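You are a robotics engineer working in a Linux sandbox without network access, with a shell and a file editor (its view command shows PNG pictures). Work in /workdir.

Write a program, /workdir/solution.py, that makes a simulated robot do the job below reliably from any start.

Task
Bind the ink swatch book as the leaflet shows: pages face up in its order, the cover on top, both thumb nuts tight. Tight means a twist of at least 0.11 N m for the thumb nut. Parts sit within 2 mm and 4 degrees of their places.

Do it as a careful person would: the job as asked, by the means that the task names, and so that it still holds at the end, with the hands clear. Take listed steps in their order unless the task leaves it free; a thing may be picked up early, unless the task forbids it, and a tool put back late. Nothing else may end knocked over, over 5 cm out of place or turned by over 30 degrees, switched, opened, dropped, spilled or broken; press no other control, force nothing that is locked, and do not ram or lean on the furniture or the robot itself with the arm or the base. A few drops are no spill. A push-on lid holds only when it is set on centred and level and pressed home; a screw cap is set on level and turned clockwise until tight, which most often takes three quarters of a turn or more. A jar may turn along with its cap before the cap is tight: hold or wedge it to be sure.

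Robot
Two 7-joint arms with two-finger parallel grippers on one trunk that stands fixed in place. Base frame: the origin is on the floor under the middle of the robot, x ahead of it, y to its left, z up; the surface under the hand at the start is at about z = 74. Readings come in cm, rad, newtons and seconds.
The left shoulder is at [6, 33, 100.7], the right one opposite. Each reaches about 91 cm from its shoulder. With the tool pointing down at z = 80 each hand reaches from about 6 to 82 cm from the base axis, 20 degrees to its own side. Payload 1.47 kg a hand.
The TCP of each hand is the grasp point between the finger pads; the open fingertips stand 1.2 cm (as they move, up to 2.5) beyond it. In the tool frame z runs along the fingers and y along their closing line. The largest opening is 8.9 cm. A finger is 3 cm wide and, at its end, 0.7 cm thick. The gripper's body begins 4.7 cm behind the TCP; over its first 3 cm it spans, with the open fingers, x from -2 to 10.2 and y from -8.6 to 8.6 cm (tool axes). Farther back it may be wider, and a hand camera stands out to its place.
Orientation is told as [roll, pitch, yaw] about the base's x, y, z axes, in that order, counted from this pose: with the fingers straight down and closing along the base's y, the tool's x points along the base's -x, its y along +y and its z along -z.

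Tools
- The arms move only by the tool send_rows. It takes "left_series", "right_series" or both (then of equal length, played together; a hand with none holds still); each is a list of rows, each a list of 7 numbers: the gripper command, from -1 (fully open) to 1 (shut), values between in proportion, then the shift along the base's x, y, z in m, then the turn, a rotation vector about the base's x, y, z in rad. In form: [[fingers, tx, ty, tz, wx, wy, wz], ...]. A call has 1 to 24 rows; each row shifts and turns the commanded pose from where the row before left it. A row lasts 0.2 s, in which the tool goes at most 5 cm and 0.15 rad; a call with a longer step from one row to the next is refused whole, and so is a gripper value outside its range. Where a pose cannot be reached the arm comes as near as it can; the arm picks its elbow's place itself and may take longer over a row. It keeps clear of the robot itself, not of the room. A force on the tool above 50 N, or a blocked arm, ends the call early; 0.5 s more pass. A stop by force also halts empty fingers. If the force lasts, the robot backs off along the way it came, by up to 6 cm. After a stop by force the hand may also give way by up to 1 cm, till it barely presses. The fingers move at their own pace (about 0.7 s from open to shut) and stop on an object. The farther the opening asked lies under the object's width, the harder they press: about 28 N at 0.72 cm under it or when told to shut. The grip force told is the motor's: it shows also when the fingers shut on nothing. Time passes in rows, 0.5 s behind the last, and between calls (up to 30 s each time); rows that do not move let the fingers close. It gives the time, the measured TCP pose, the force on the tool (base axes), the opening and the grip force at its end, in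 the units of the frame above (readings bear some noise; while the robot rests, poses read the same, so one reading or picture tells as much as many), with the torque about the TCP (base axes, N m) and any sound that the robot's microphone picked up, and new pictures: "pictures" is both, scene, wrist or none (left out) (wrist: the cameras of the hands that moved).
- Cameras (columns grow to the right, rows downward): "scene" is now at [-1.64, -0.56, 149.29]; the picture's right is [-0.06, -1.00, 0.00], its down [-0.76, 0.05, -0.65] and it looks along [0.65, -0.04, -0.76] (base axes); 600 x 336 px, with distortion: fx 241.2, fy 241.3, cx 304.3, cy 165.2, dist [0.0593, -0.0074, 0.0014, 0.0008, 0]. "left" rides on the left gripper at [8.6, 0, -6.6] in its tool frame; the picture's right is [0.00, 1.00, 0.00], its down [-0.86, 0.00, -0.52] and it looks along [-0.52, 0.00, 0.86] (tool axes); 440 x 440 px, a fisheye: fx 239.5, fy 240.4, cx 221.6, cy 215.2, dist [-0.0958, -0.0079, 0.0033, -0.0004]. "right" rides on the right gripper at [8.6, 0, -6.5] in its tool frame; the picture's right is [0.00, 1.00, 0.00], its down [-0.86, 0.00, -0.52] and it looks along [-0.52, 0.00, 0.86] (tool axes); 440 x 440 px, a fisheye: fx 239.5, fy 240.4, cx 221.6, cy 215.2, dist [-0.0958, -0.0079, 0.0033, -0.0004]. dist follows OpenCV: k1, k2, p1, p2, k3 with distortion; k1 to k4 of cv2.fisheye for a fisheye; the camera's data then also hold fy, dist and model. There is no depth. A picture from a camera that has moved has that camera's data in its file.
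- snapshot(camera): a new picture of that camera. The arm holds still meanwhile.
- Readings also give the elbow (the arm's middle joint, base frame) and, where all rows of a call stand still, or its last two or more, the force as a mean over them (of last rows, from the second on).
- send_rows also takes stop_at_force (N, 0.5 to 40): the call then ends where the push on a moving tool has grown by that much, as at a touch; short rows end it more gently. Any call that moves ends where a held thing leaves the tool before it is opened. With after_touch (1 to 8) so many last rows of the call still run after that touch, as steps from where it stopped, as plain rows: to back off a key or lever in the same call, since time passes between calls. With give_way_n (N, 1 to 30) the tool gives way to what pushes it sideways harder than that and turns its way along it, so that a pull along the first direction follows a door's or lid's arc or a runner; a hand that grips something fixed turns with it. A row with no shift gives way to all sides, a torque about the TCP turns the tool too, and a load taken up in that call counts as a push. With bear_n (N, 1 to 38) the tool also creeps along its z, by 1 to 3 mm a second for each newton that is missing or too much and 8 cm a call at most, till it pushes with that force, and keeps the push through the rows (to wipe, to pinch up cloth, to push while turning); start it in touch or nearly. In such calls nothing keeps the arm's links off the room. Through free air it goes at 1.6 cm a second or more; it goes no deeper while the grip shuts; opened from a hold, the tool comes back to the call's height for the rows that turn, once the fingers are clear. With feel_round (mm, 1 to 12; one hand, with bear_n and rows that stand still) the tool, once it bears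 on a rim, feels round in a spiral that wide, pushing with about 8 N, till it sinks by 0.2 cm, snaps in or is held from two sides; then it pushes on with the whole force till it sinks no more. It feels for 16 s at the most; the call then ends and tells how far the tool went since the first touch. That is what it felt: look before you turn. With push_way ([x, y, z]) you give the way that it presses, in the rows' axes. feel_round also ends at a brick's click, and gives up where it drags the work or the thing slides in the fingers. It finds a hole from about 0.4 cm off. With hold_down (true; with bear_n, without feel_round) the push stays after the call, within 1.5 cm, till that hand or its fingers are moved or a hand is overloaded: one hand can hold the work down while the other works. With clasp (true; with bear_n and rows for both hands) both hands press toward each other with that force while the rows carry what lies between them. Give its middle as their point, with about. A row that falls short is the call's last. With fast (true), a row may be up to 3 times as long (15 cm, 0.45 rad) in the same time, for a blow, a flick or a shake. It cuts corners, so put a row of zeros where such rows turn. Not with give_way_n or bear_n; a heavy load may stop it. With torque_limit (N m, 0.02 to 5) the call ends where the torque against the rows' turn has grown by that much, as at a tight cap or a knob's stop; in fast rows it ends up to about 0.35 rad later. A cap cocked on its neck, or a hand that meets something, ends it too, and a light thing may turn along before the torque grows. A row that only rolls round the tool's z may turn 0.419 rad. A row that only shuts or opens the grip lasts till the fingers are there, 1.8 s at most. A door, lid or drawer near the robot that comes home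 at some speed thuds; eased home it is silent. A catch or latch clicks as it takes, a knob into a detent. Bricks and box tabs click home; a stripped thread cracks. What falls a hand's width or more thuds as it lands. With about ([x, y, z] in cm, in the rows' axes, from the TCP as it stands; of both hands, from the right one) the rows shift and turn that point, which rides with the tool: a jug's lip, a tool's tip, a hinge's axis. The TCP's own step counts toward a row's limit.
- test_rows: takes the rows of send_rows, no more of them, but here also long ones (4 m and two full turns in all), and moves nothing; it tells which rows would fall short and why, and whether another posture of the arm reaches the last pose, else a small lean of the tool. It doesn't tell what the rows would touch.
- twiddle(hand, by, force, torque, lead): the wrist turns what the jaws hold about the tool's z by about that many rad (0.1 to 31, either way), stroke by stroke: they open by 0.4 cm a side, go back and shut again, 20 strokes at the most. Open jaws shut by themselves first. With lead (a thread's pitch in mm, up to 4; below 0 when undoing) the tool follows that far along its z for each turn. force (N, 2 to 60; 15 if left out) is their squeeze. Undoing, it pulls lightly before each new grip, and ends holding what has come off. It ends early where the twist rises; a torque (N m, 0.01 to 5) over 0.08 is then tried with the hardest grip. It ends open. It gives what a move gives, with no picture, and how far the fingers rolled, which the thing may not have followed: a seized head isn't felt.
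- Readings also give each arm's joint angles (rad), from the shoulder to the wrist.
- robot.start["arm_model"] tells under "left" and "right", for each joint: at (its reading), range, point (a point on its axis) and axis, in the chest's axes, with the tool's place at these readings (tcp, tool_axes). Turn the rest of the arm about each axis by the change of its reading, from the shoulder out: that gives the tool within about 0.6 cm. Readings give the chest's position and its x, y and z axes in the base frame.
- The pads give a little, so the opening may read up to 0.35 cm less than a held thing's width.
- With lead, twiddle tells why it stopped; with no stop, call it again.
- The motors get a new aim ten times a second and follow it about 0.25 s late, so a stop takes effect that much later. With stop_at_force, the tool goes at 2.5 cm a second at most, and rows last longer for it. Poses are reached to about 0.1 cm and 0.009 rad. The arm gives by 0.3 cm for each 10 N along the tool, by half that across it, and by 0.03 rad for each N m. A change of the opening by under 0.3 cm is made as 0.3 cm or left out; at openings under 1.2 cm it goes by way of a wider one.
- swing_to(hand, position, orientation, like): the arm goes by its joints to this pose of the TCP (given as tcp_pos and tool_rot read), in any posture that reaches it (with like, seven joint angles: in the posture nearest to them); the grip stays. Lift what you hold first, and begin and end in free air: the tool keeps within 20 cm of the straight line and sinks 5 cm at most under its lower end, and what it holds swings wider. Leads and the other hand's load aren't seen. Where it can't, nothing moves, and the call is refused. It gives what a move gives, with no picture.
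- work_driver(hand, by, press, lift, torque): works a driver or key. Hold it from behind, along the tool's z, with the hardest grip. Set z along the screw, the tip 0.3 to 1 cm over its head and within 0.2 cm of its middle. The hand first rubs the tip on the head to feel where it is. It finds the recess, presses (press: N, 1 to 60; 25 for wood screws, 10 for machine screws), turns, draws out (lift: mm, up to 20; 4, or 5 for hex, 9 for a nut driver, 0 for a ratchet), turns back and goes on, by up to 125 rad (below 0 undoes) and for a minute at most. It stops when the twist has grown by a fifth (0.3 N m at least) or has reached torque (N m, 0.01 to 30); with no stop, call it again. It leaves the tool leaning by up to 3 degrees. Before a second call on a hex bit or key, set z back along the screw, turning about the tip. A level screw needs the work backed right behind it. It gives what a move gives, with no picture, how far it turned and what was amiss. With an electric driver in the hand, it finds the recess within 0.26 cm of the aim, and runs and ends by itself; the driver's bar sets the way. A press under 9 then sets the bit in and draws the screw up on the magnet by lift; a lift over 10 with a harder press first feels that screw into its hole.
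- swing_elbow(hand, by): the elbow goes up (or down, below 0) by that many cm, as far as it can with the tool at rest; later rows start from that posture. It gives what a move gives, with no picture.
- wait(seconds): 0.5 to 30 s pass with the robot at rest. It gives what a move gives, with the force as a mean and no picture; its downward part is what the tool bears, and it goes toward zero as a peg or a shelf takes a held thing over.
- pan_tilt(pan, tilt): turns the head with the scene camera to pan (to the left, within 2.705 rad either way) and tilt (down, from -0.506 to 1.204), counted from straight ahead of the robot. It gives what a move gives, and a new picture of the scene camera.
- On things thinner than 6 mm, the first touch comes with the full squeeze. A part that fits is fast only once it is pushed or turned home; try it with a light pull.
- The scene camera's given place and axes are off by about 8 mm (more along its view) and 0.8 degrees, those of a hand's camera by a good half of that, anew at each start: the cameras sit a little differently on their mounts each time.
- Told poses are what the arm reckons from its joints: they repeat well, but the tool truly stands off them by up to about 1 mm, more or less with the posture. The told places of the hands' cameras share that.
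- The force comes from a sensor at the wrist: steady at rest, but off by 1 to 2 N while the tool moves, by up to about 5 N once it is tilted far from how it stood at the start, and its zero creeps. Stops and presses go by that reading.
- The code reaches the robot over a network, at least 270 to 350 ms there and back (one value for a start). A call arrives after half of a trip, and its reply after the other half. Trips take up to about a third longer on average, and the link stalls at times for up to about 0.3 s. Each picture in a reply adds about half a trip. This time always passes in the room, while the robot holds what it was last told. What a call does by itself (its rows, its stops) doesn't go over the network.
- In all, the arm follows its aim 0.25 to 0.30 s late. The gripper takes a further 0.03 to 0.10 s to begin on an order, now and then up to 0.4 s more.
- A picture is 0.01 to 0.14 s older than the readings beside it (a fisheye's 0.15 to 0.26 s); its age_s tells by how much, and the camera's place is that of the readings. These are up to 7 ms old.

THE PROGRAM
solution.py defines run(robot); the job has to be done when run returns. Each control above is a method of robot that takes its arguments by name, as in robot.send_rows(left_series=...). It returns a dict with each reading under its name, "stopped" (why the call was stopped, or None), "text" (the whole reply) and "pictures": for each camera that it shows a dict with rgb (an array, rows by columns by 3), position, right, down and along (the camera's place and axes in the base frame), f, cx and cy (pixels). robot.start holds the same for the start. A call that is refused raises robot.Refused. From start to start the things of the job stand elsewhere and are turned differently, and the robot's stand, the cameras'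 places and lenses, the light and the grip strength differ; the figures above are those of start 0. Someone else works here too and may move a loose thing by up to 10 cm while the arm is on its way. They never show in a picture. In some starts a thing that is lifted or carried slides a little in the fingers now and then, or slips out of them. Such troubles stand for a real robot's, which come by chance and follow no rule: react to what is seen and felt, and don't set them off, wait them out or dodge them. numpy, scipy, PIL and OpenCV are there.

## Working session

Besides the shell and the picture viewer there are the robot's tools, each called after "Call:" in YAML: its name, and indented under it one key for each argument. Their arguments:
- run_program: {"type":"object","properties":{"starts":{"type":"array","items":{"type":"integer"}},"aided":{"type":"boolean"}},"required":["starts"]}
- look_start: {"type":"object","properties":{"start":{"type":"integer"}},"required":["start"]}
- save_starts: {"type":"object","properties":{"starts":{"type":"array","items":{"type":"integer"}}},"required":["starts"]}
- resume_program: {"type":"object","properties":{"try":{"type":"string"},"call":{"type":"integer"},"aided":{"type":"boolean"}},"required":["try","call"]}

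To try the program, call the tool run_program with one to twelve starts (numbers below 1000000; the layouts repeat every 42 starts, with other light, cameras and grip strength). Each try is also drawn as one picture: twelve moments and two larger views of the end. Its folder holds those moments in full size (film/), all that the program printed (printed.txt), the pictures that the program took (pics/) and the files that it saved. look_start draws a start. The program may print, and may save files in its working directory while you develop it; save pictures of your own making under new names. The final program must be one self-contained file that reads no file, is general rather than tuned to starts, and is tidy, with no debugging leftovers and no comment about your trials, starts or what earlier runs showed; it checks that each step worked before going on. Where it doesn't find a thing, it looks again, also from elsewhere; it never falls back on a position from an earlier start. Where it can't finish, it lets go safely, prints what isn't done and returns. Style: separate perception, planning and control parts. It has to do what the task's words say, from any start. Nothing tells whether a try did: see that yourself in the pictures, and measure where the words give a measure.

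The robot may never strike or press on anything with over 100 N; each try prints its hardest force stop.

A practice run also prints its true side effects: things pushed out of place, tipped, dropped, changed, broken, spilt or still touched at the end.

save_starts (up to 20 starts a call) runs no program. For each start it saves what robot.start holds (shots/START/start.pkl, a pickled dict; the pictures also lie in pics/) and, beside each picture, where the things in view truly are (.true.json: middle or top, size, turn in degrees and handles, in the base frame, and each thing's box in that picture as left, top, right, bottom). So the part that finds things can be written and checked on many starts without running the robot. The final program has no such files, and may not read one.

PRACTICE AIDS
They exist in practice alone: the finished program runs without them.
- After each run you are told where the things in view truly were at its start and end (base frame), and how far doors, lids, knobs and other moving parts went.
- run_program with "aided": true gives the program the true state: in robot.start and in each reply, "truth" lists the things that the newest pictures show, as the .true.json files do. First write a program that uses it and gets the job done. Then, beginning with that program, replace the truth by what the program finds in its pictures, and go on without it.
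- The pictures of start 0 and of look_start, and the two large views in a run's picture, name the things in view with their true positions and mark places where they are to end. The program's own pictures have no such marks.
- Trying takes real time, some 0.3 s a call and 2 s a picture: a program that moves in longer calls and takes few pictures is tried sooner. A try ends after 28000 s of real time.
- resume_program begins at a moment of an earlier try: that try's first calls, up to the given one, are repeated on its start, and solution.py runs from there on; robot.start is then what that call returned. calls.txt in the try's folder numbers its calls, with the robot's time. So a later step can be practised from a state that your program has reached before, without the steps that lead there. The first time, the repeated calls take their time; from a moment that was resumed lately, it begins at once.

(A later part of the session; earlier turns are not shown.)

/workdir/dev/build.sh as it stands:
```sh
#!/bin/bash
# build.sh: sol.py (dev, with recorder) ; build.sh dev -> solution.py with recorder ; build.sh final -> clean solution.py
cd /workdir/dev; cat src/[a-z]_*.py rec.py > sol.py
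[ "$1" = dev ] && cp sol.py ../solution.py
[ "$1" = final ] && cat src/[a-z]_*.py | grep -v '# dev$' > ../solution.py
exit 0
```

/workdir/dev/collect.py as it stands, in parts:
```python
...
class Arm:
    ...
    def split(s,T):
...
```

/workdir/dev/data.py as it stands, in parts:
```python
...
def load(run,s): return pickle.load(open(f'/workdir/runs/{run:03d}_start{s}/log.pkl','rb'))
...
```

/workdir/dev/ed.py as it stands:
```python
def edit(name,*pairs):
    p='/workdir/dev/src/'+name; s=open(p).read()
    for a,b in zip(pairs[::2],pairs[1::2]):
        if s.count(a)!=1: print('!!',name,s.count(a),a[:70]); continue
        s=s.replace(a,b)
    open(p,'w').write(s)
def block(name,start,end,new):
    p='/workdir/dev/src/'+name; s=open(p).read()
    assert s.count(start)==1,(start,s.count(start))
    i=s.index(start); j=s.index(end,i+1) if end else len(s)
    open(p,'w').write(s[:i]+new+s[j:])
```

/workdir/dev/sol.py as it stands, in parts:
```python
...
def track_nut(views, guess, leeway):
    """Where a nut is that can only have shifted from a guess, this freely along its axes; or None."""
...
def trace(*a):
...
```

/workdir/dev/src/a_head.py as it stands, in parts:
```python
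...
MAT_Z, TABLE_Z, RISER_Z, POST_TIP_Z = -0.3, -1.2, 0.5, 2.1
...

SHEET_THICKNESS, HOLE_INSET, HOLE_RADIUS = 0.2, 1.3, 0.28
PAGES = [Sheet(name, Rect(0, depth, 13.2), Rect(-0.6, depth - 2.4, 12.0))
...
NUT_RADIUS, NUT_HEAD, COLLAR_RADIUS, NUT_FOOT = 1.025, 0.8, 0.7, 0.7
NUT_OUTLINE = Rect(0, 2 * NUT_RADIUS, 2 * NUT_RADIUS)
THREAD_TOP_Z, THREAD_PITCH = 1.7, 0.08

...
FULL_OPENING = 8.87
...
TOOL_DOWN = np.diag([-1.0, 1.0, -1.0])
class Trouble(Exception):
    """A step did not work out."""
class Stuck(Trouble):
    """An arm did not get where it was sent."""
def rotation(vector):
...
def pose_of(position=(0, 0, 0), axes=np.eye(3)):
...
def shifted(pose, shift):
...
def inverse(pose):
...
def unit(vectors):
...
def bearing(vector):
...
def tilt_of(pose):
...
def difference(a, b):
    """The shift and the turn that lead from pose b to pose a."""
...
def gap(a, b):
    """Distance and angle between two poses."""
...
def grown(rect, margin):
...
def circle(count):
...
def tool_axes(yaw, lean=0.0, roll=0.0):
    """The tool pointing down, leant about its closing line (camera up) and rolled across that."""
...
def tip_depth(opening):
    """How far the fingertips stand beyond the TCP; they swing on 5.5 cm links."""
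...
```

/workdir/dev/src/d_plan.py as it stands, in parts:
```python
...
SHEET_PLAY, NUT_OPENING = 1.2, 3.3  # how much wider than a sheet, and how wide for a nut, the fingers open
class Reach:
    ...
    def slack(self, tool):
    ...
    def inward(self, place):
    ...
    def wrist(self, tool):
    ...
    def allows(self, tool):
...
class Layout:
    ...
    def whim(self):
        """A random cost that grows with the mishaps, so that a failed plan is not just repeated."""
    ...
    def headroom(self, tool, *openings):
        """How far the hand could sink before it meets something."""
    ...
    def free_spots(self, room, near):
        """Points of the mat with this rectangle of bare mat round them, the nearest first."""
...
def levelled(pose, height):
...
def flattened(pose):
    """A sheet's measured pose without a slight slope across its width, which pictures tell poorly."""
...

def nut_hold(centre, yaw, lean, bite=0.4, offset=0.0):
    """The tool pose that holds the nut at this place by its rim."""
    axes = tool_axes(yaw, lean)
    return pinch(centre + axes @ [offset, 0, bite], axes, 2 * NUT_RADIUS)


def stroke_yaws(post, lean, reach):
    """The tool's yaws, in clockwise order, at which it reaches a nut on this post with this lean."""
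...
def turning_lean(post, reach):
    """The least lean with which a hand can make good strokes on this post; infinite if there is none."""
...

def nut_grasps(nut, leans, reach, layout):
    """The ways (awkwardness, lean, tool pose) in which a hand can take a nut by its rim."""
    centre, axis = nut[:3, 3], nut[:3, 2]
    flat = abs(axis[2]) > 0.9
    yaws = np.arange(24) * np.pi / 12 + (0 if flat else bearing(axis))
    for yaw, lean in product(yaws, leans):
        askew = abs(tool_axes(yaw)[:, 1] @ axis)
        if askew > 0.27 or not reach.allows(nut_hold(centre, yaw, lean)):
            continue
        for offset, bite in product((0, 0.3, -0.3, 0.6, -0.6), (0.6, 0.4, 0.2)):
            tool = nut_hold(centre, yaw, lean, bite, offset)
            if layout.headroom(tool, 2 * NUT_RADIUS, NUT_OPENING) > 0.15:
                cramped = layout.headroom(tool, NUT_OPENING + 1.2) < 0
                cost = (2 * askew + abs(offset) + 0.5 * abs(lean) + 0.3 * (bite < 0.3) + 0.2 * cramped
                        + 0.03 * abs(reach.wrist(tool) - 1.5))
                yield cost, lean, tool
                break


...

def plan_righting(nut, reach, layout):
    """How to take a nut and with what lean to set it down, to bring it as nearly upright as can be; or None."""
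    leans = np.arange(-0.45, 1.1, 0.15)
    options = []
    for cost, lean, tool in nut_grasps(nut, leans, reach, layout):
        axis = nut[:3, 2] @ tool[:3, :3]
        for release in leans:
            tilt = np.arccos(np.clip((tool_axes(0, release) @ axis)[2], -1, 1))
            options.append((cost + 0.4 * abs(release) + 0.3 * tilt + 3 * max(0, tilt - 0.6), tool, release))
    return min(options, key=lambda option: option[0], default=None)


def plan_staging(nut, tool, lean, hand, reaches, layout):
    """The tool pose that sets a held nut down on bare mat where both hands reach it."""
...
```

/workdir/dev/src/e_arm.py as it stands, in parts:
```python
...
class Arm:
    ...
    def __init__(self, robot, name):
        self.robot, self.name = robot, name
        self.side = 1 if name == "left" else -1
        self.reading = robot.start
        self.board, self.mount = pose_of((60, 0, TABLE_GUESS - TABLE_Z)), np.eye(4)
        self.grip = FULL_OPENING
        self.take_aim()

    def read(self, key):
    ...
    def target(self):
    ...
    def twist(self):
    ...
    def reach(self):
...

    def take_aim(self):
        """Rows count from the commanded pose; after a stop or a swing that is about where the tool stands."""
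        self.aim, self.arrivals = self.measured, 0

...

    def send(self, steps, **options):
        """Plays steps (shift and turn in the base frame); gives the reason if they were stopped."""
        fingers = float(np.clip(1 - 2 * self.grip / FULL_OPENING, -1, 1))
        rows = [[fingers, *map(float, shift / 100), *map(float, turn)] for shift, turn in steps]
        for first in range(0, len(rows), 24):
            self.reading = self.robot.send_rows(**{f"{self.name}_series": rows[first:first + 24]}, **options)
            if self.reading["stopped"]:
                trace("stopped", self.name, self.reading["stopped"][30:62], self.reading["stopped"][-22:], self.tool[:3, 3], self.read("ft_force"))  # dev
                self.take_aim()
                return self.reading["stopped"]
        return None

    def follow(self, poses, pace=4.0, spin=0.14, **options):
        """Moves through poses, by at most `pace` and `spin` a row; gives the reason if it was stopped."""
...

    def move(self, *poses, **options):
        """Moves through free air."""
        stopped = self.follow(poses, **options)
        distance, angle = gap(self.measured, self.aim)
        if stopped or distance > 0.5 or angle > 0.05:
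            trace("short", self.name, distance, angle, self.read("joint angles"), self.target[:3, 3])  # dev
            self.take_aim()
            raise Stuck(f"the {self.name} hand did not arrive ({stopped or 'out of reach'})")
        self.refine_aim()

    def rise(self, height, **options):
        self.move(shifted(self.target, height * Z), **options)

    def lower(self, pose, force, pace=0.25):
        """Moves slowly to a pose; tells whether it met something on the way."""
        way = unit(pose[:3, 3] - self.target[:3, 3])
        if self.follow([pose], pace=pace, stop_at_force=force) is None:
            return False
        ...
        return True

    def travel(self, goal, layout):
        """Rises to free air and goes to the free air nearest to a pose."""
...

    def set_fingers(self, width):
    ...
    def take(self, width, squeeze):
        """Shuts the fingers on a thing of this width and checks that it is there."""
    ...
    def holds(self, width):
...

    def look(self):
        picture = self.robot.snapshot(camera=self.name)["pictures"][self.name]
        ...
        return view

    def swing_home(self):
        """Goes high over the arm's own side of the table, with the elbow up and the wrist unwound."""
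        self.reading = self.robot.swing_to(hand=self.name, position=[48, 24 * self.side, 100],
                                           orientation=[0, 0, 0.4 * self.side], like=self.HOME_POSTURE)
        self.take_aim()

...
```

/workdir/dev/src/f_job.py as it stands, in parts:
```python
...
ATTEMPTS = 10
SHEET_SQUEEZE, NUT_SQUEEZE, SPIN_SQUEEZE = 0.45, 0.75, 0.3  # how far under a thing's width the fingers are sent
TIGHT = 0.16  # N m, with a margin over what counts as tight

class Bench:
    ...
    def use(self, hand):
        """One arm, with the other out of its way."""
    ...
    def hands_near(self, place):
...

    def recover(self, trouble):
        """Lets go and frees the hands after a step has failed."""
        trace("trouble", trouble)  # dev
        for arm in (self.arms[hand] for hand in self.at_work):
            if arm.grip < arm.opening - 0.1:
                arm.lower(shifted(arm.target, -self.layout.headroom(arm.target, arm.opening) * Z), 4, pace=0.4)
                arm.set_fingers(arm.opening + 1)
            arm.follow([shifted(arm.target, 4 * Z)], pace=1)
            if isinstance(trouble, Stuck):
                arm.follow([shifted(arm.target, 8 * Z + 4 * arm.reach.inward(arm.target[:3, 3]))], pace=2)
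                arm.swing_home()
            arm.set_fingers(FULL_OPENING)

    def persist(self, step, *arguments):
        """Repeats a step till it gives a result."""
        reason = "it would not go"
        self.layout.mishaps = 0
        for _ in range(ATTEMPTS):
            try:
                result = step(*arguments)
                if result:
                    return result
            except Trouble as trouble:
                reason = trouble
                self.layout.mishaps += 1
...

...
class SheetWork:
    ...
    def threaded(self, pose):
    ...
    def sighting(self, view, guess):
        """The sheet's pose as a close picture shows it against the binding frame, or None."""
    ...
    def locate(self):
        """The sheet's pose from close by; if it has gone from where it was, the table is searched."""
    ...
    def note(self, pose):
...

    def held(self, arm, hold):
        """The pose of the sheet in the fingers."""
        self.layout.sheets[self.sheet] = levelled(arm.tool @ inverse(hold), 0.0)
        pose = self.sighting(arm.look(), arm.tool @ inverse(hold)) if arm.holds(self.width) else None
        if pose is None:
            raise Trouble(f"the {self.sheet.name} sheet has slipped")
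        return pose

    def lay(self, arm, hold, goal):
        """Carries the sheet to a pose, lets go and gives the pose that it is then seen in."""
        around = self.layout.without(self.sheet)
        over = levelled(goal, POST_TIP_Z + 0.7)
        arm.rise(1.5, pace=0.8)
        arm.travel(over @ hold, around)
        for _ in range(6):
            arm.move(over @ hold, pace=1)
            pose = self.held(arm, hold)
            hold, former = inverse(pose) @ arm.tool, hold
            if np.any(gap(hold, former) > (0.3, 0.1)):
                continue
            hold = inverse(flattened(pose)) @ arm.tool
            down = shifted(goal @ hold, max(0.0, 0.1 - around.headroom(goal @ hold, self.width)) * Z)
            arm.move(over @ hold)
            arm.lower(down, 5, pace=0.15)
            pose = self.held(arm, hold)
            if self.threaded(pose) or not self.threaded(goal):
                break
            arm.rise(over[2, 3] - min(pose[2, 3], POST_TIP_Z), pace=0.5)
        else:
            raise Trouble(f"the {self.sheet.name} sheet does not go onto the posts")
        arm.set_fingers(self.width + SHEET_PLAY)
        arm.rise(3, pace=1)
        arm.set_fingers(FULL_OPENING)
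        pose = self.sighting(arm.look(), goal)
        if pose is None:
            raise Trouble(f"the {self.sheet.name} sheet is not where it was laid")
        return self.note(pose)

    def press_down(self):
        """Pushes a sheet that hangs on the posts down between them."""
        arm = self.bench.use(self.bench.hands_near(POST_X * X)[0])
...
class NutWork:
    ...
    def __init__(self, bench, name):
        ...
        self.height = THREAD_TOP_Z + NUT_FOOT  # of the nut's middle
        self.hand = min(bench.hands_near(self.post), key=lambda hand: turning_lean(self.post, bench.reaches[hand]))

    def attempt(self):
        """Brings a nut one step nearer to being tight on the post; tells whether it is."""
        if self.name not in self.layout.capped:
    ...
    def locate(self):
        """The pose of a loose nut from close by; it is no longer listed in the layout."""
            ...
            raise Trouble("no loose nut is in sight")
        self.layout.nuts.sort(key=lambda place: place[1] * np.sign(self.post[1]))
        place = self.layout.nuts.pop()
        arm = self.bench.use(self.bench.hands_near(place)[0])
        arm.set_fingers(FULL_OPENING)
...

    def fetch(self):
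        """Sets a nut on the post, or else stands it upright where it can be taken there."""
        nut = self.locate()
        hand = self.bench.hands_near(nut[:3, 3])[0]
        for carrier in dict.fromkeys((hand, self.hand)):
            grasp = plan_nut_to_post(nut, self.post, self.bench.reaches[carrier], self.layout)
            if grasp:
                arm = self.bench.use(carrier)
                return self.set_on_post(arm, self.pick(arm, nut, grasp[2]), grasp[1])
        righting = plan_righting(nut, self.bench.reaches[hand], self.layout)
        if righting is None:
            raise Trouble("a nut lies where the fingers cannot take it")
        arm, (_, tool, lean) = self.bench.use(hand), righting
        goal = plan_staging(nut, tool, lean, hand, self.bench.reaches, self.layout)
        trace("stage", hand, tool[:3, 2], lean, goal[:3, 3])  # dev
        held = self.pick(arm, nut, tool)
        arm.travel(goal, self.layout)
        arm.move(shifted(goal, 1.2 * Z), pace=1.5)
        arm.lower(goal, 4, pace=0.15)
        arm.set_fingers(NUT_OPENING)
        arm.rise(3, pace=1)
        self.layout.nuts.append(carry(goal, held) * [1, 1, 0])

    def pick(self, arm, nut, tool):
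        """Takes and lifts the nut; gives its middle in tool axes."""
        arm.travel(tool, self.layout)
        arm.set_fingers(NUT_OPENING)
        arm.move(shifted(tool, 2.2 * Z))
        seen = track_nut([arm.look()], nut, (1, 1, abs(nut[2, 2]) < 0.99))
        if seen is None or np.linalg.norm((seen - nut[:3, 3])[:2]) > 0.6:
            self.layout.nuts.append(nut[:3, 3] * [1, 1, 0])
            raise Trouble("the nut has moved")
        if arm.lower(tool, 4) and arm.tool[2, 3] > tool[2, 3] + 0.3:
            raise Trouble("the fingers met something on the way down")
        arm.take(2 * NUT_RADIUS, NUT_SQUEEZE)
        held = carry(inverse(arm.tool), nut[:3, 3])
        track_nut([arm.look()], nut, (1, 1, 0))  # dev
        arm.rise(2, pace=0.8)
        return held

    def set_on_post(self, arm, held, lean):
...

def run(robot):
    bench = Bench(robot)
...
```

```bash
cd /workdir/dev; python3 - <<'E'
from ed import *
edit('a_head.py','HOLE_RADIUS = 0.2, 1.3, 0.28','HOLE_RADIUS = 0.23, 1.3, 0.28','THREAD_PITCH = 1.7, 0.08','THREAD_PITCH = 1.7, 0.09')
block('e_arm.py','    def take_aim(self):','    def send(self','''    def track_aim(self, gain=1.0):
        """Rows count from the commanded pose, which is not told: it is estimated from where the tool arrives."""
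        shift, turn = difference(self.measured, self.aim)
        self.aim = pose_of(self.aim[:3, 3] + gain * shift, rotation(gain * turn) @ self.aim[:3, :3])

''')
block('e_arm.py','    def move(self','    def rise(','''    def move(self, *poses, **options):
        """Moves through free air and comes to rest."""
        stopped = self.follow(poses + poses[-1:], **options)
        if stopped and "left the tool" in stopped:
            raise Trouble("a part has slipped from the fingers")
        if stopped or np.any(gap(self.measured, self.aim) > (0.7, 0.06)):
            trace("short", self.name, gap(self.measured, self.aim), self.read("joint angles"), self.target[:3, 3], [l for l in self.reading["text"].split("\\n") if "reach" in l])  # dev
            self.track_aim()
            raise Stuck(f"the {self.name} hand did not arrive")
        self.track_aim(0.4)

''')
block('e_arm.py','        way = unit(pose','    def travel','''        return self.follow([pose], pace=pace, stop_at_force=force) is not None

''')
edit('e_arm.py','''        self.grip = FULL_OPENING
        self.take_aim()''','''        self.grip, self.aim = FULL_OPENING, self.measured''','''                self.take_aim()
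''','''                self.track_aim()
''','''HOME_POSTURE)
        self.take_aim()''','''HOME_POSTURE)
        self.track_aim()''','''    def look(self):''','''    def steady_twist(self, count=5):
        """The mean of several readings of the torque about the vertical."""
        twists = []
        for _ in range(count):
            self.reading = self.robot.wait(seconds=0.5)
            twists.append(self.twist)
        trace("twists", twists)  # dev
        return np.mean(twists)

    def look(self):''')
block('d_plan.py','def nut_grasps','def plan_righting','''def nut_grasps(nut, leans, offsets, reach, layout):
    """The ways (cost, lean, tool pose) in which a hand can take a nut by its rim."""
    centre, axis = nut[:3, 3], nut[:3, 2]
    flat = abs(axis[2]) > 0.9
    yaws = np.arange(24) * np.pi / 12 + (0 if flat else bearing(axis))
    for yaw, lean in product(yaws, leans):
        askew = abs(tool_axes(yaw)[:, 1] @ axis)
        if askew > 0.27 or not reach.allows(nut_hold(centre, yaw, lean)):
            continue
        for offset, bite in product(offsets, (0.6, 0.4, 0.2)):
            tool = nut_hold(centre, yaw, lean, bite, offset)
            if layout.headroom(tool, 2 * NUT_RADIUS, NUT_OPENING) > 0.15:
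                cramped = layout.headroom(tool, NUT_OPENING + 1.2) < 0
                cost = (2 * askew + abs(offset) + 0.5 * abs(lean) + 0.3 * (bite < 0.3) + 0.2 * cramped
                        + 0.03 * abs(reach.wrist(tool) - 1.5) + layout.whim())
                yield cost, lean, tool
                break


def plan_nut_to_post(nut, post, reach, layout):
    """The handiest grasp with which a hand takes an upright nut and starts it on a post; or None."""
    lean = turning_lean(post, reach)
    if nut[2, 2] < 0.999 or lean > 0.3:
        return None
    return min(nut_grasps(nut, [lean], [0], reach, layout), key=lambda grasp: grasp[0], default=None)


''')
edit('d_plan.py','in nut_grasps(nut, leans, reach, layout):','in nut_grasps(nut, leans, (0, 0.3, -0.3, 0.6, -0.6), reach, layout):',
'''def nut_hold(centre''','''def plan_setting_aside(tool, load, reach, layout):
    """The tool pose that sets a held thing of this outline down on bare mat, turned as it is."""
    for spot in layout.free_spots(grown(load, 2.0), tool[:3, 3]):
        goal = pose_of(spot + tip_depth(load.depth) * Z, tool[:3, :3])
        if reach.slack(goal) > 1:
            return goal
    return tool


def nut_hold(centre''')
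block('f_job.py','    def recover(self','    def persist','''    def recover(self, trouble):
        """Frees the hands after a step has failed."""
        trace("TROUBLE", trouble)  # dev
        for arm in (self.arms[hand] for hand in self.at_work):
            if arm.grip < arm.opening - 0.15:
                self.let_down(arm)
            arm.follow([shifted(arm.target, 4 * Z)], pace=1)
            if isinstance(trouble, Stuck):
                arm.follow([shifted(arm.target, 8 * Z + 4 * arm.reach.inward(arm.target[:3, 3]))], pace=2)
                arm.swing_home()
            arm.set_fingers(FULL_OPENING)

    def let_down(self, arm):
        """Lowers what a hand holds till it rests on something, and lets go."""
        arm.lower(shifted(arm.target, -max(0.0, self.layout.headroom(arm.target, arm.opening) - 0.1) * Z), 4)
        arm.set_fingers(arm.opening + 1)

    def set_aside(self, arm, load):
        """Puts what a hand holds down on the mat, to be taken afresh; gives about where."""
        arm.travel(plan_setting_aside(arm.target, load, arm.reach, self.layout), self.layout)
        self.let_down(arm)
        return arm.tool[:3, 3] * [1, 1, 0]

''')
block('f_job.py','    def held(self','    def press_down','''    def held(self, arm, hold):
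        """The pose of the sheet in the fingers."""
        pose = self.sighting(arm.look(), arm.tool @ inverse(hold)) if arm.holds(self.width) else None
        if pose is None:
            raise Trouble(f"the {self.sheet.name} sheet has slipped")
        return pose

    def lay(self, arm, hold, goal):
        """Carries the sheet to a pose, lets go and gives the pose that it is then seen in."""
        del self.layout.sheets[self.sheet]
        try:
            arm.rise(1.5, pace=0.8)
            hold = self.line_up(arm, hold, goal)
        except Trouble as trouble:
            if arm.holds(self.width) and not isinstance(trouble, Stuck):
                self.bench.set_aside(arm, self.sheet.outline)
            raise
        else:
            down = goal @ hold
            arm.lower(shifted(down, max(0.0, 0.1 - self.layout.headroom(down, self.width)) * Z), 6)
        finally:
            self.layout.sheets[self.sheet] = levelled(arm.tool @ inverse(hold), RISER_Z)
        arm.set_fingers(self.width + SHEET_PLAY)
        arm.rise(3, pace=1)
        arm.set_fingers(FULL_OPENING)
        pose = self.sighting(arm.look(), goal)
        if pose is None:
            raise Trouble(f"the {self.sheet.name} sheet is not where it was laid")
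        return self.note(pose)

    def line_up(self, arm, hold, goal):
        """Brings the sheet over a pose and, at the posts, onto their tips; gives the hold as it then is."""
        over = levelled(goal, POST_TIP_Z + 0.6)
        arm.travel(over @ hold, self.layout)
        arm.move(shifted(over @ hold, 0.5 * Z))
        for _ in range(8):
            hold, former = inverse(flattened(self.held(arm, hold))) @ arm.tool, hold
            if tilt_of(hold @ pose_of(axes=TOOL_DOWN)) > 0.55 or arm.reach.slack(over @ hold) < -0.4:
                break
            arm.move(over @ hold, pace=0.5)
            if np.any(gap(hold, former) > (0.5, 0.1)):
                continue
            if not self.threaded(goal):
                return hold
            arm.lower(levelled(goal, POST_TIP_Z - 0.5) @ hold, 4, pace=0.12)
            if self.threaded(self.held(arm, hold)):
                return hold
            arm.move(over @ hold, pace=0.5)
        raise Trouble(f"the {self.sheet.name} sheet does not go onto the posts")

''')
block('f_job.py','    def fetch(self','def run(robot)','''    def fetch(self):
        """Sets a nut on the post, or else stands it upright where it can be taken there."""
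        nut, reaches = self.locate(), self.bench.reaches
        hands = self.bench.hands_near(nut[:3, 3])
        for hand in (hands[0], self.hand):
            grasp = plan_nut_to_post(nut, self.post, reaches[hand], self.layout)
            if grasp:
                _, lean, tool = grasp
                return self.carry(self.bench.use(hand), nut, tool, self.set_on_post, lean)
        for hand in hands:
            righting = plan_righting(nut, reaches[hand], self.layout)
            if righting:
                _, tool, lean = righting
                goal = plan_staging(nut, tool, lean, hand, reaches, self.layout)
                trace("stage", hand, tool[:3, 2], reaches[hand].wrist(tool), carry(inverse(tool), nut[:3, 3]), lean, goal[:3, 3])  # dev
                return self.carry(self.bench.use(hand), nut, tool, self.set_on_mat, goal)
        raise Trouble("a nut lies where the fingers cannot take it")

    def carry(self, arm, nut, tool, put, *how):
        """Takes the nut and puts it somewhere; unless that is the post, notes where it is left."""
        try:
            put(arm, self.pick(arm, nut, tool), *how)
        except Trouble as trouble:
            if arm.holds(2 * NUT_RADIUS) and not isinstance(trouble, Stuck):
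                self.bench.set_aside(arm, NUT_OUTLINE)
            raise
        finally:
            if self.name not in self.layout.capped:
                self.layout.nuts.insert(0, carry(arm.tool, 2 * Z) * [1, 1, 0])

    def pick(self, arm, nut, tool):
        """Takes and lifts the nut; gives its middle in tool axes."""
        arm.travel(tool, self.layout)
        arm.set_fingers(NUT_OPENING)
        arm.move(shifted(tool, 2.2 * Z))
        seen = track_nut([arm.look()], nut, (1, 1, abs(nut[2, 2]) < 0.99))
        if seen is None or np.linalg.norm((seen - nut[:3, 3])[:2]) > 0.6:
            raise Trouble("the nut has moved")
        if arm.lower(tool, 4) and arm.tool[2, 3] > tool[2, 3] + 0.3:
            raise Trouble("the fingers met something on the way down")
        arm.take(2 * NUT_RADIUS, NUT_SQUEEZE)
        held = carry(inverse(arm.tool), nut[:3, 3]) * [1, 0, 1]
        arm.rise(2, pace=0.8)
        return held

    def set_on_mat(self, arm, _, goal):
        arm.travel(goal, self.layout)
        arm.move(shifted(goal, 1.2 * Z), pace=1.5)
        arm.lower(goal, 4, pace=0.15)
        arm.set_fingers(NUT_OPENING)
        arm.rise(3, pace=1)

    def set_on_post(self, arm, held, lean):
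        """Lowers the held nut onto the post's tip and gives it its first turn."""
        yaws = stroke_yaws(self.post, lean, arm.reach)
        yaws = yaws[max(0, len(yaws) // 2 - 12):][:25]

        def holding(height, yaw, aside=0.0):
            axes = tool_axes(yaw, lean)
            return pose_of(self.post + height * Z + aside - axes @ held, axes)

        over, self.height = POST_TIP_Z + NUT_FOOT + 0.35, THREAD_TOP_Z + NUT_FOOT
        arm.travel(holding(over, yaws[0]), self.layout)
        for aside in (0, 0, 0, *0.12 * circle(4)):
            arm.move(holding(over + 0.3, yaws[0], aside), pace=0.5)
            expected = carry(arm.tool, held)
            seen = track_nut([arm.look()], pose_of(expected), (1, 1, 0))
            if seen is None or np.linalg.norm(seen - expected) > 0.22 or not arm.holds(2 * NUT_RADIUS):
                raise Trouble("the nut has slipped")
            arm.move(holding(over, yaws[0], aside))
            arm.lower(holding(self.height - 0.5, yaws[0], aside), 3, pace=0.08)
            height = carry(arm.tool, held)[2]
            trace("set on", aside, carry(arm.tool, held), arm.read("ft_force"))  # dev
            if abs(height - self.height) < 0.18:
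                break
        else:
            raise Trouble("the nut does not go onto the post")
        arm.follow([holding(height - self.lead(yaws[0] - yaw), yaw) for yaw in yaws[1:]])
        arm.set_fingers(NUT_OPENING)
        self.layout.capped.append(self.name)
        self.hand = arm.name if lean == 0 else self.hand

    @staticmethod
    def lead(angle):
        return angle * THREAD_PITCH / (2 * np.pi)

    def screw_down(self):
        """Runs the nut down the post stroke by stroke and tightens it; tells whether it is tight on the cover."""
        arm = self.bench.use(self.hand)
        lean = turning_lean(self.post, arm.reach)
        yaws = stroke_yaws(self.post, lean, arm.reach)
        quick = dict(spin=0.41) if lean == 0 else {}
        every = 4 if lean == 0 else 1

        def stroke():
            return [nut_hold(self.post + (self.height - self.lead(yaws[0] - yaw)) * Z, yaw, lean, bite=0.2)
                    for yaw in yaws]

        arm.travel(stroke()[0], self.layout)
        self.height = np.clip(self.seen_height(arm), self.seat, self.height)
        arm.set_fingers(NUT_OPENING)
        if arm.lower(stroke()[0], 4):
            raise Trouble("the fingers met something on the way down")
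        for _ in range(int(1.2 / self.lead(yaws[0] - yaws[-1]))):
            arm.take(2 * NUT_RADIUS, SPIN_SQUEEZE)
            stiff = arm.follow(stroke()[every::every], torque_limit=0.09, **quick)
            turned = self.wind_back(arm, stroke(), every, **quick)
            self.height = max(self.seat, self.height - self.lead(turned))
            arm.move(stroke()[0])
            if stiff or self.height == self.seat:
                if self.tighten(arm, stroke()):
                    arm.set_fingers(NUT_OPENING)
                    arm.rise(2.5, pace=0.8)
                    return self.seen_height(arm) < self.seat + 0.3
                self.wind_back(arm, stroke(), every, **quick)
        raise Trouble("the nut does not come tight")

    @staticmethod
    def reached(arm, stroke):
        """The number of the pose in a stroke that the hand has come to."""
        return int(np.argmin([gap(pose, arm.target)[1] for pose in stroke]))

    def wind_back(self, arm, stroke, every, **options):
        """Opens the fingers and turns them back to the start of a stroke; gives the angle."""
        arm.set_fingers(NUT_OPENING)
        last = self.reached(arm, stroke)
        arm.move(stroke[last])
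        arm.move(*stroke[last::-every], stroke[0], **options)
        return last * gap(stroke[0], stroke[1])[1]

    def tighten(self, arm, stroke):
        """Turns the nut with the hardest grip, in the end step by step; tells whether it bore enough twist."""
        zero = arm.steady_twist()
        arm.take(2 * NUT_RADIUS, 2 * NUT_RADIUS)
        if not arm.follow(stroke[1:-10], torque_limit=0.11):
            return False
        most = 0.0
        for pose in stroke[self.reached(arm, stroke) + 1:][:14]:
            trace("twist", arm.twist - zero, arm.read("gripper_force"))  # dev
            if arm.twist - zero > LEAST_TWIST:
                most = max(most, arm.steady_twist() - zero)
            if most > AMPLE_TWIST:
                break
            arm.follow([pose])
        return most > LEAST_TWIST

    def seen_height(self, arm):
        """How high the nut on the post is in a picture from where the hand is."""
        arm.set_fingers(FULL_OPENING)
        seen = track_nut([arm.look()], pose_of(self.post + self.height * Z), (0, 0, 1))
        if seen is None:
            self.layout.capped.remove(self.name)
            raise Trouble("the nut is not on its post")
        return seen[2]


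''')
edit('f_job.py','''SHEET_SQUEEZE, NUT_SQUEEZE, SPIN_SQUEEZE = 0.45, 0.75, 0.3 ''','''SHEET_SQUEEZE, NUT_SQUEEZE, SPIN_SQUEEZE = 0.45, 0.75, 0.5 ''',
'TIGHT = 0.16  # N m, with a margin over what counts as tight','LEAST_TWIST, AMPLE_TWIST = 0.135, 0.17  # N m, both with a margin over the 0.11 that counts as tight',
'''        self.layout.nuts.sort(key=lambda place: place[1] * np.sign(self.post[1]))
        place = self.layout.nuts.pop()
''','''        place = self.layout.nuts.pop(0)
''','''bench.reaches[hand]))

''','''bench.reaches[hand]))
        self.layout.nuts.sort(key=lambda place: -place[1] * self.post[1])

''','''to be taken afresh; gives about where."""''','''to be taken afresh."""''','''        self.let_down(arm)
        return arm.tool[:3, 3] * [1, 1, 0]
''','''        self.let_down(arm)
''')
E
./build.sh dev; python3 -c "import sol"; cat > summ.py <<'E'
import sys,glob,re
for d in sorted(glob.glob('/workdir/runs/%03d_*'%int(sys.argv[1])),key=lambda d:int(d.split('start')[1])):
    try: L=open(d+'/trace.txt').read().split('\n')
    except: continue
    print('==',d.split('/')[-1],'set-on',sum('set on' in l for l in L),'stage',sum(' stage ' in l for l in L),'plans',sum(' plan ' in l for l in L),'tw',[round(sum(eval(l.split('twists')[1]))/5,3) for l in L if 'twists' in l])
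    T=[l for l in L if re.search('TROUBLE|REFUSED|Error|short ',l)]
    for l in T[:int(sys.argv[2]) if len(sys.argv)>2 else 8]: print('    ',l[:200].replace('TROUBLE ',''))
E
```

```text
(no output)
```

Call:
run_program:
  starts: [2,9,10,14,26,33,35,41]
  aided: true

```text
start 2: the program ran to its end; ended at 2062 s after 1309 calls; force stops 0; side effects: none; picture: runs/012_start2/film.png
truly, at the start (base frame, cm): green swatch page middle [67.1, -17.5, 75.8], turned -90.0 degrees; gold swatch page middle [51.9, -17.5, 75.8], turned -90.0 degrees; red swatch page middle [67.7, 18.5, 75.8], turned -90.0 degrees; blue swatch page middle [60.0, -17.5, 75.8], turned -90.0 degrees; swatch book cover middle [60.3, 18.5, 75.8], turned -90.0 degrees; thumb nut middle [49.6, 19.1, 75.4], turned 166.0 degrees; thumb nut middle [46.6, 8.1, 75.0], turned -92.0 degrees; binding board middle [61.5, 0.5, 74.8], turned -90.0 degrees; binding plate middle [63.4, 0.5, 76.1], turned -90.0 degrees
truly, at the end (base frame, cm): green swatch page middle [63.6, 0.5, 75.3], turned -90.0 degrees; gold swatch page middle [63.9, 0.6, 75.5], turned -91.0 degrees; red swatch page middle [64.2, 0.6, 75.8], turned -90.0 degrees; blue swatch page middle [64.5, 0.6, 76.0], turned -90.0 degrees; swatch book cover middle [64.8, 0.6, 76.3], turned -90.0 degrees; thumb nut middle [65.1, 5.1, 76.9], turned 73.0 degrees; thumb nut middle [68.4, 6.7, 75.4], turned 87.0 degrees
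Stopped, as a nut is not where it was seen. Not done: the left nut is not tight; the right nut is not tight.

start 9: the program ran to its end; ended at 3077 s after 2149 calls; force stops 0; side effects: none; picture: runs/012_start9/film.png
truly, at the start (base frame, cm): green swatch page middle [67.1, -22.5, 75.8], turned -90.0 degrees; gold swatch page middle [51.9, -22.5, 75.8], turned -90.0 degrees; red swatch page middle [67.7, 13.5, 75.8], turned -90.0 degrees; blue swatch page middle [60.0, -22.5, 75.8], turned -90.0 degrees; swatch book cover middle [60.3, 13.5, 75.8], turned -90.0 degrees; thumb nut middle [69.0, 23.7, 75.0], turned -176.0 degrees; thumb nut middle [55.9, -13.3, 75.4], turned 93.0 degrees; binding board middle [61.5, -4.5, 74.8], turned -90.0 degrees; binding plate middle [63.5, -4.5, 76.1], turned -90.0 degrees
truly, at the end (base frame, cm): green swatch page middle [63.6, -4.4, 75.3], turned -91.0 degrees; gold swatch page middle [63.9, -4.4, 75.5], turned -91.0 degrees; red swatch page middle [64.2, -4.5, 75.8], turned -91.0 degrees; blue swatch page middle [64.5, -4.4, 76.0], turned -91.0 degrees; swatch book cover middle [64.8, -4.5, 76.2], turned -91.0 degrees; thumb nut middle [65.0, -9.1, 76.9], turned -94.0 degrees; thumb nut middle [65.1, 0.1, 76.9], turned 43.0 degrees; binding board middle [61.5, -4.5, 74.8], turned -90.0 degrees; binding plate middle [63.5, -4.4, 76.1], turned -91.0 degrees

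start 10: the program ran to its end; ended at 2863 s after 1786 calls; force stops 0; side effects: none; picture: runs/012_start10/film.png
truly, at the start (base frame, cm): green swatch page middle [72.1, -27.5, 75.8], turned -90.0 degrees; gold swatch page middle [56.9, -27.5, 75.8], turned -90.0 degrees; red swatch page middle [72.7, 8.5, 75.8], turned -90.0 degrees; blue swatch page middle [65.0, -27.5, 75.8], turned -90.0 degrees; swatch book cover middle [65.3, 8.5, 75.8], turned -90.0 degrees; thumb nut middle [51.8, -1.6, 74.9], turned 77.0 degrees; thumb nut middle [50.5, 14.8, 74.5], turned 142.0 degrees; binding board middle [66.5, -9.5, 74.8], turned -90.0 degrees; binding plate middle [68.5, -9.5, 76.1], turned -90.0 degrees
truly, at the end (base frame, cm): green swatch page middle [68.6, -9.4, 75.3], turned -91.0 degrees; gold swatch page middle [68.9, -9.5, 75.5], turned -91.0 degrees; red swatch page middle [69.2, -9.4, 75.8], turned -91.0 degrees; blue swatch page middle [69.5, -9.5, 76.0], turned -91.0 degrees; swatch book cover middle [69.8, -9.5, 76.2], turned -91.0 degrees; thumb nut middle [70.0, -14.1, 76.9], turned -52.0 degrees; thumb nut middle [70.1, -4.9, 76.9], turned 72.0 degrees; binding board middle [66.6, -9.5, 74.8], turned -90.0 degrees; binding plate middle [68.5, -9.5, 76.1], turned -91.0 degrees
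Stopped, as a nut is not where it was seen. Not done: the right nut is not tight.

start 14: the program ran to its end; ended at 1678 s after 1001 calls; force stops 0; side effects: none; picture: runs/012_start14/film.png
truly, at the start (base frame, cm): green swatch page middle [67.1, -17.5, 75.8], turned -90.0 degrees; gold swatch page middle [51.9, -17.5, 75.8], turned -90.0 degrees; red swatch page middle [67.7, 18.5, 75.8], turned -90.0 degrees; blue swatch page middle [60.0, -17.5, 75.8], turned -90.0 degrees; swatch book cover middle [60.3, 18.5, 75.8], turned -90.0 degrees; thumb nut middle [50.9, 7.3, 75.4], turned -22.0 degrees; thumb nut middle [76.5, 23.6, 75.0], turned 92.0 degrees; binding board middle [61.5, 0.5, 74.8], turned -90.0 degrees; binding plate middle [63.4, 0.5, 76.1], turned -90.0 degrees; swatch book leaflet middle [88.6, -5.1, 87.3], turned -91.0 degrees
truly, at the end (base frame, cm): green swatch page middle [63.5, 0.5, 75.3], turned -90.0 degrees; gold swatch page middle [63.8, 0.6, 75.5], turned -90.0 degrees; red swatch page middle [64.1, 0.5, 75.8], turned -90.0 degrees; blue swatch page middle [64.4, 0.6, 76.0], turned -91.0 degrees; swatch book cover middle [64.7, 0.5, 76.2], turned -91.0 degrees; thumb nut middle [50.8, 7.3, 75.4], turned -22.0 degrees; thumb nut middle [65.0, 5.1, 76.9], turned 126.0 degrees
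Stopped, as the nut does not come tight. Not done: the left nut is not tight; the right nut is not tight.

start 26: the program ran to its end; ended at 2586 s after 1654 calls; force stops 0; side effects: none; picture: runs/012_start26/film.png
truly, at the start (base frame, cm): green swatch page middle [67.1, -17.5, 75.8], turned -90.0 degrees; gold swatch page middle [51.9, -17.5, 75.8], turned -90.0 degrees; red swatch page middle [67.7, 18.5, 75.8], turned -90.0 degrees; blue swatch page middle [60.0, -17.5, 75.8], turned -90.0 degrees; swatch book cover middle [60.3, 18.5, 75.8], turned -90.0 degrees; thumb nut middle [72.8, 25.8, 75.4], turned 56.0 degrees; thumb nut middle [45.0, 18.9, 74.5], turned -135.0 degrees; binding board middle [61.5, 0.5, 74.8], turned -90.0 degrees; binding plate middle [63.4, 0.5, 76.1], turned -90.0 degrees
truly, at the end (base frame, cm): green swatch page middle [63.5, 0.5, 75.3], turned -91.0 degrees; gold swatch page middle [63.8, 0.5, 75.5], turned -91.0 degrees; red swatch page middle [64.1, 0.4, 75.8], turned -91.0 degrees; blue swatch page middle [64.4, 0.4, 76.0], turned -91.0 degrees; swatch book cover middle [64.7, 0.4, 76.2], turned -91.0 degrees; thumb nut middle [65.0, 5.0, 76.9], turned -46.0 degrees; thumb nut middle [55.2, 15.1, 75.4], turned -35.0 degrees
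Stopped, as the nut is not on its post. Not done: the left nut is not tight; the right nut is not tight.

start 33: the program ran to its end; ended at 2983 s after 2021 calls; force stops 0; side effects: none; picture: runs/012_start33/film.png
truly, at the start (base frame, cm): green swatch page middle [67.1, -17.5, 75.8], turned -90.0 degrees; gold swatch page middle [51.9, -17.5, 75.8], turned -90.0 degrees; red swatch page middle [67.7, 18.5, 75.8], turned -90.0 degrees; blue swatch page middle [60.0, -17.5, 75.8], turned -90.0 degrees; swatch book cover middle [60.3, 18.5, 75.8], turned -90.0 degrees; thumb nut middle [58.1, 28.4, 75.0], turned -1.0 degrees; thumb nut middle [46.8, 8.5, 75.0], turned -162.0 degrees; binding board middle [61.5, 0.5, 74.8], turned -90.0 degrees; binding plate middle [63.5, 0.5, 76.1], turned -90.0 degrees
truly, at the end (base frame, cm): green swatch page middle [54.1, 0.1, 75.3], turned -91.0 degrees; gold swatch page middle [54.4, 0.0, 75.5], turned -91.0 degrees; red swatch page middle [54.7, 0.0, 75.8], turned -91.0 degrees; blue swatch page middle [55.0, 0.1, 76.0], turned -90.0 degrees; swatch book cover middle [55.3, 0.0, 76.2], turned -91.0 degrees; thumb nut middle [55.5, -4.6, 77.4], turned 141.0 degrees; thumb nut middle [55.6, 4.6, 76.9], turned 129.0 degrees
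Stopped, as a nut is not where it was seen. Not done: the right nut is not tight.

start 35: the program ran to its end; ended at 1929 s after 1240 calls; force stops 0; side effects: none; picture: runs/012_start35/film.png
truly, at the start (base frame, cm): green swatch page middle [67.1, -17.5, 75.8], turned -90.0 degrees; gold swatch page middle [51.9, -17.5, 75.8], turned -90.0 degrees; red swatch page middle [67.7, 18.5, 75.8], turned -90.0 degrees; blue swatch page middle [60.0, -17.5, 75.8], turned -90.0 degrees; swatch book cover middle [60.3, 18.5, 75.8], turned -90.0 degrees; thumb nut middle [46.6, -0.3, 74.8], turned 73.0 degrees; thumb nut middle [55.3, 5.7, 75.4], turned 91.0 degrees
truly, at the end (base frame, cm): green swatch page middle [63.6, 0.6, 75.3], turned -90.0 degrees; gold swatch page middle [63.8, 0.4, 75.5], turned -91.0 degrees; red swatch page middle [64.1, 0.5, 75.8], turned -91.0 degrees; blue swatch page middle [64.5, 0.5, 76.0], turned -91.0 degrees; swatch book cover middle [64.7, 0.5, 76.3], turned -91.0 degrees; thumb nut middle [71.5, 7.4, 75.4], turned 79.0 degrees; thumb nut middle [65.0, 5.1, 76.9], turned 12.0 degrees
Stopped, as the nut has slipped. Not done: the left nut is not tight; the right nut is not tight.

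start 41: the program ran to its end; ended at 496 s after 260 calls; force stops 0; side effects: none; picture: runs/012_start41/film.png
truly, at the start (base frame, cm): green swatch page middle [77.1, -27.5, 75.8], turned -90.0 degrees; gold swatch page middle [61.9, -27.5, 75.8], turned -90.0 degrees; red swatch page middle [77.7, 8.5, 75.8], turned -90.0 degrees; blue swatch page middle [70.0, -27.5, 75.8], turned -90.0 degrees; swatch book cover middle [70.3, 8.5, 75.8], turned -90.0 degrees; thumb nut middle [67.8, -4.3, 75.4], turned -78.0 degrees; thumb nut middle [59.6, -1.2, 75.4], turned -13.0 degrees; binding board middle [71.5, -9.5, 74.8], turned -90.0 degrees; binding plate middle [73.5, -9.5, 76.1], turned -90.0 degrees
truly, at the end (base frame, cm): green swatch page middle [73.6, -9.4, 75.3], turned -90.0 degrees; gold swatch page middle [73.9, -9.5, 75.6], turned -90.0 degrees; red swatch page middle [63.4, 9.5, 75.0], turned -90.0 degrees; blue swatch page middle [70.0, -27.5, 75.8], turned -90.0 degrees; swatch book cover middle [70.3, 8.5, 75.8], turned -90.0 degrees; thumb nut middle [67.8, -4.3, 75.4], turned -78.0 degrees; thumb nut middle [59.6, -1.2, 75.4], turned -13.0 degrees; binding board middle [71.5, -9.5, 74.8], turned -90.0 degrees; binding plate middle [73.5, -9.5, 76.1], turned -90.0 degrees
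Stopped, as the fingers missed. Not done: the red sheet is not on the posts; the blue sheet is not on the posts; the cover sheet is not on the posts; the left nut is not tight; the right nut is not tight.
```

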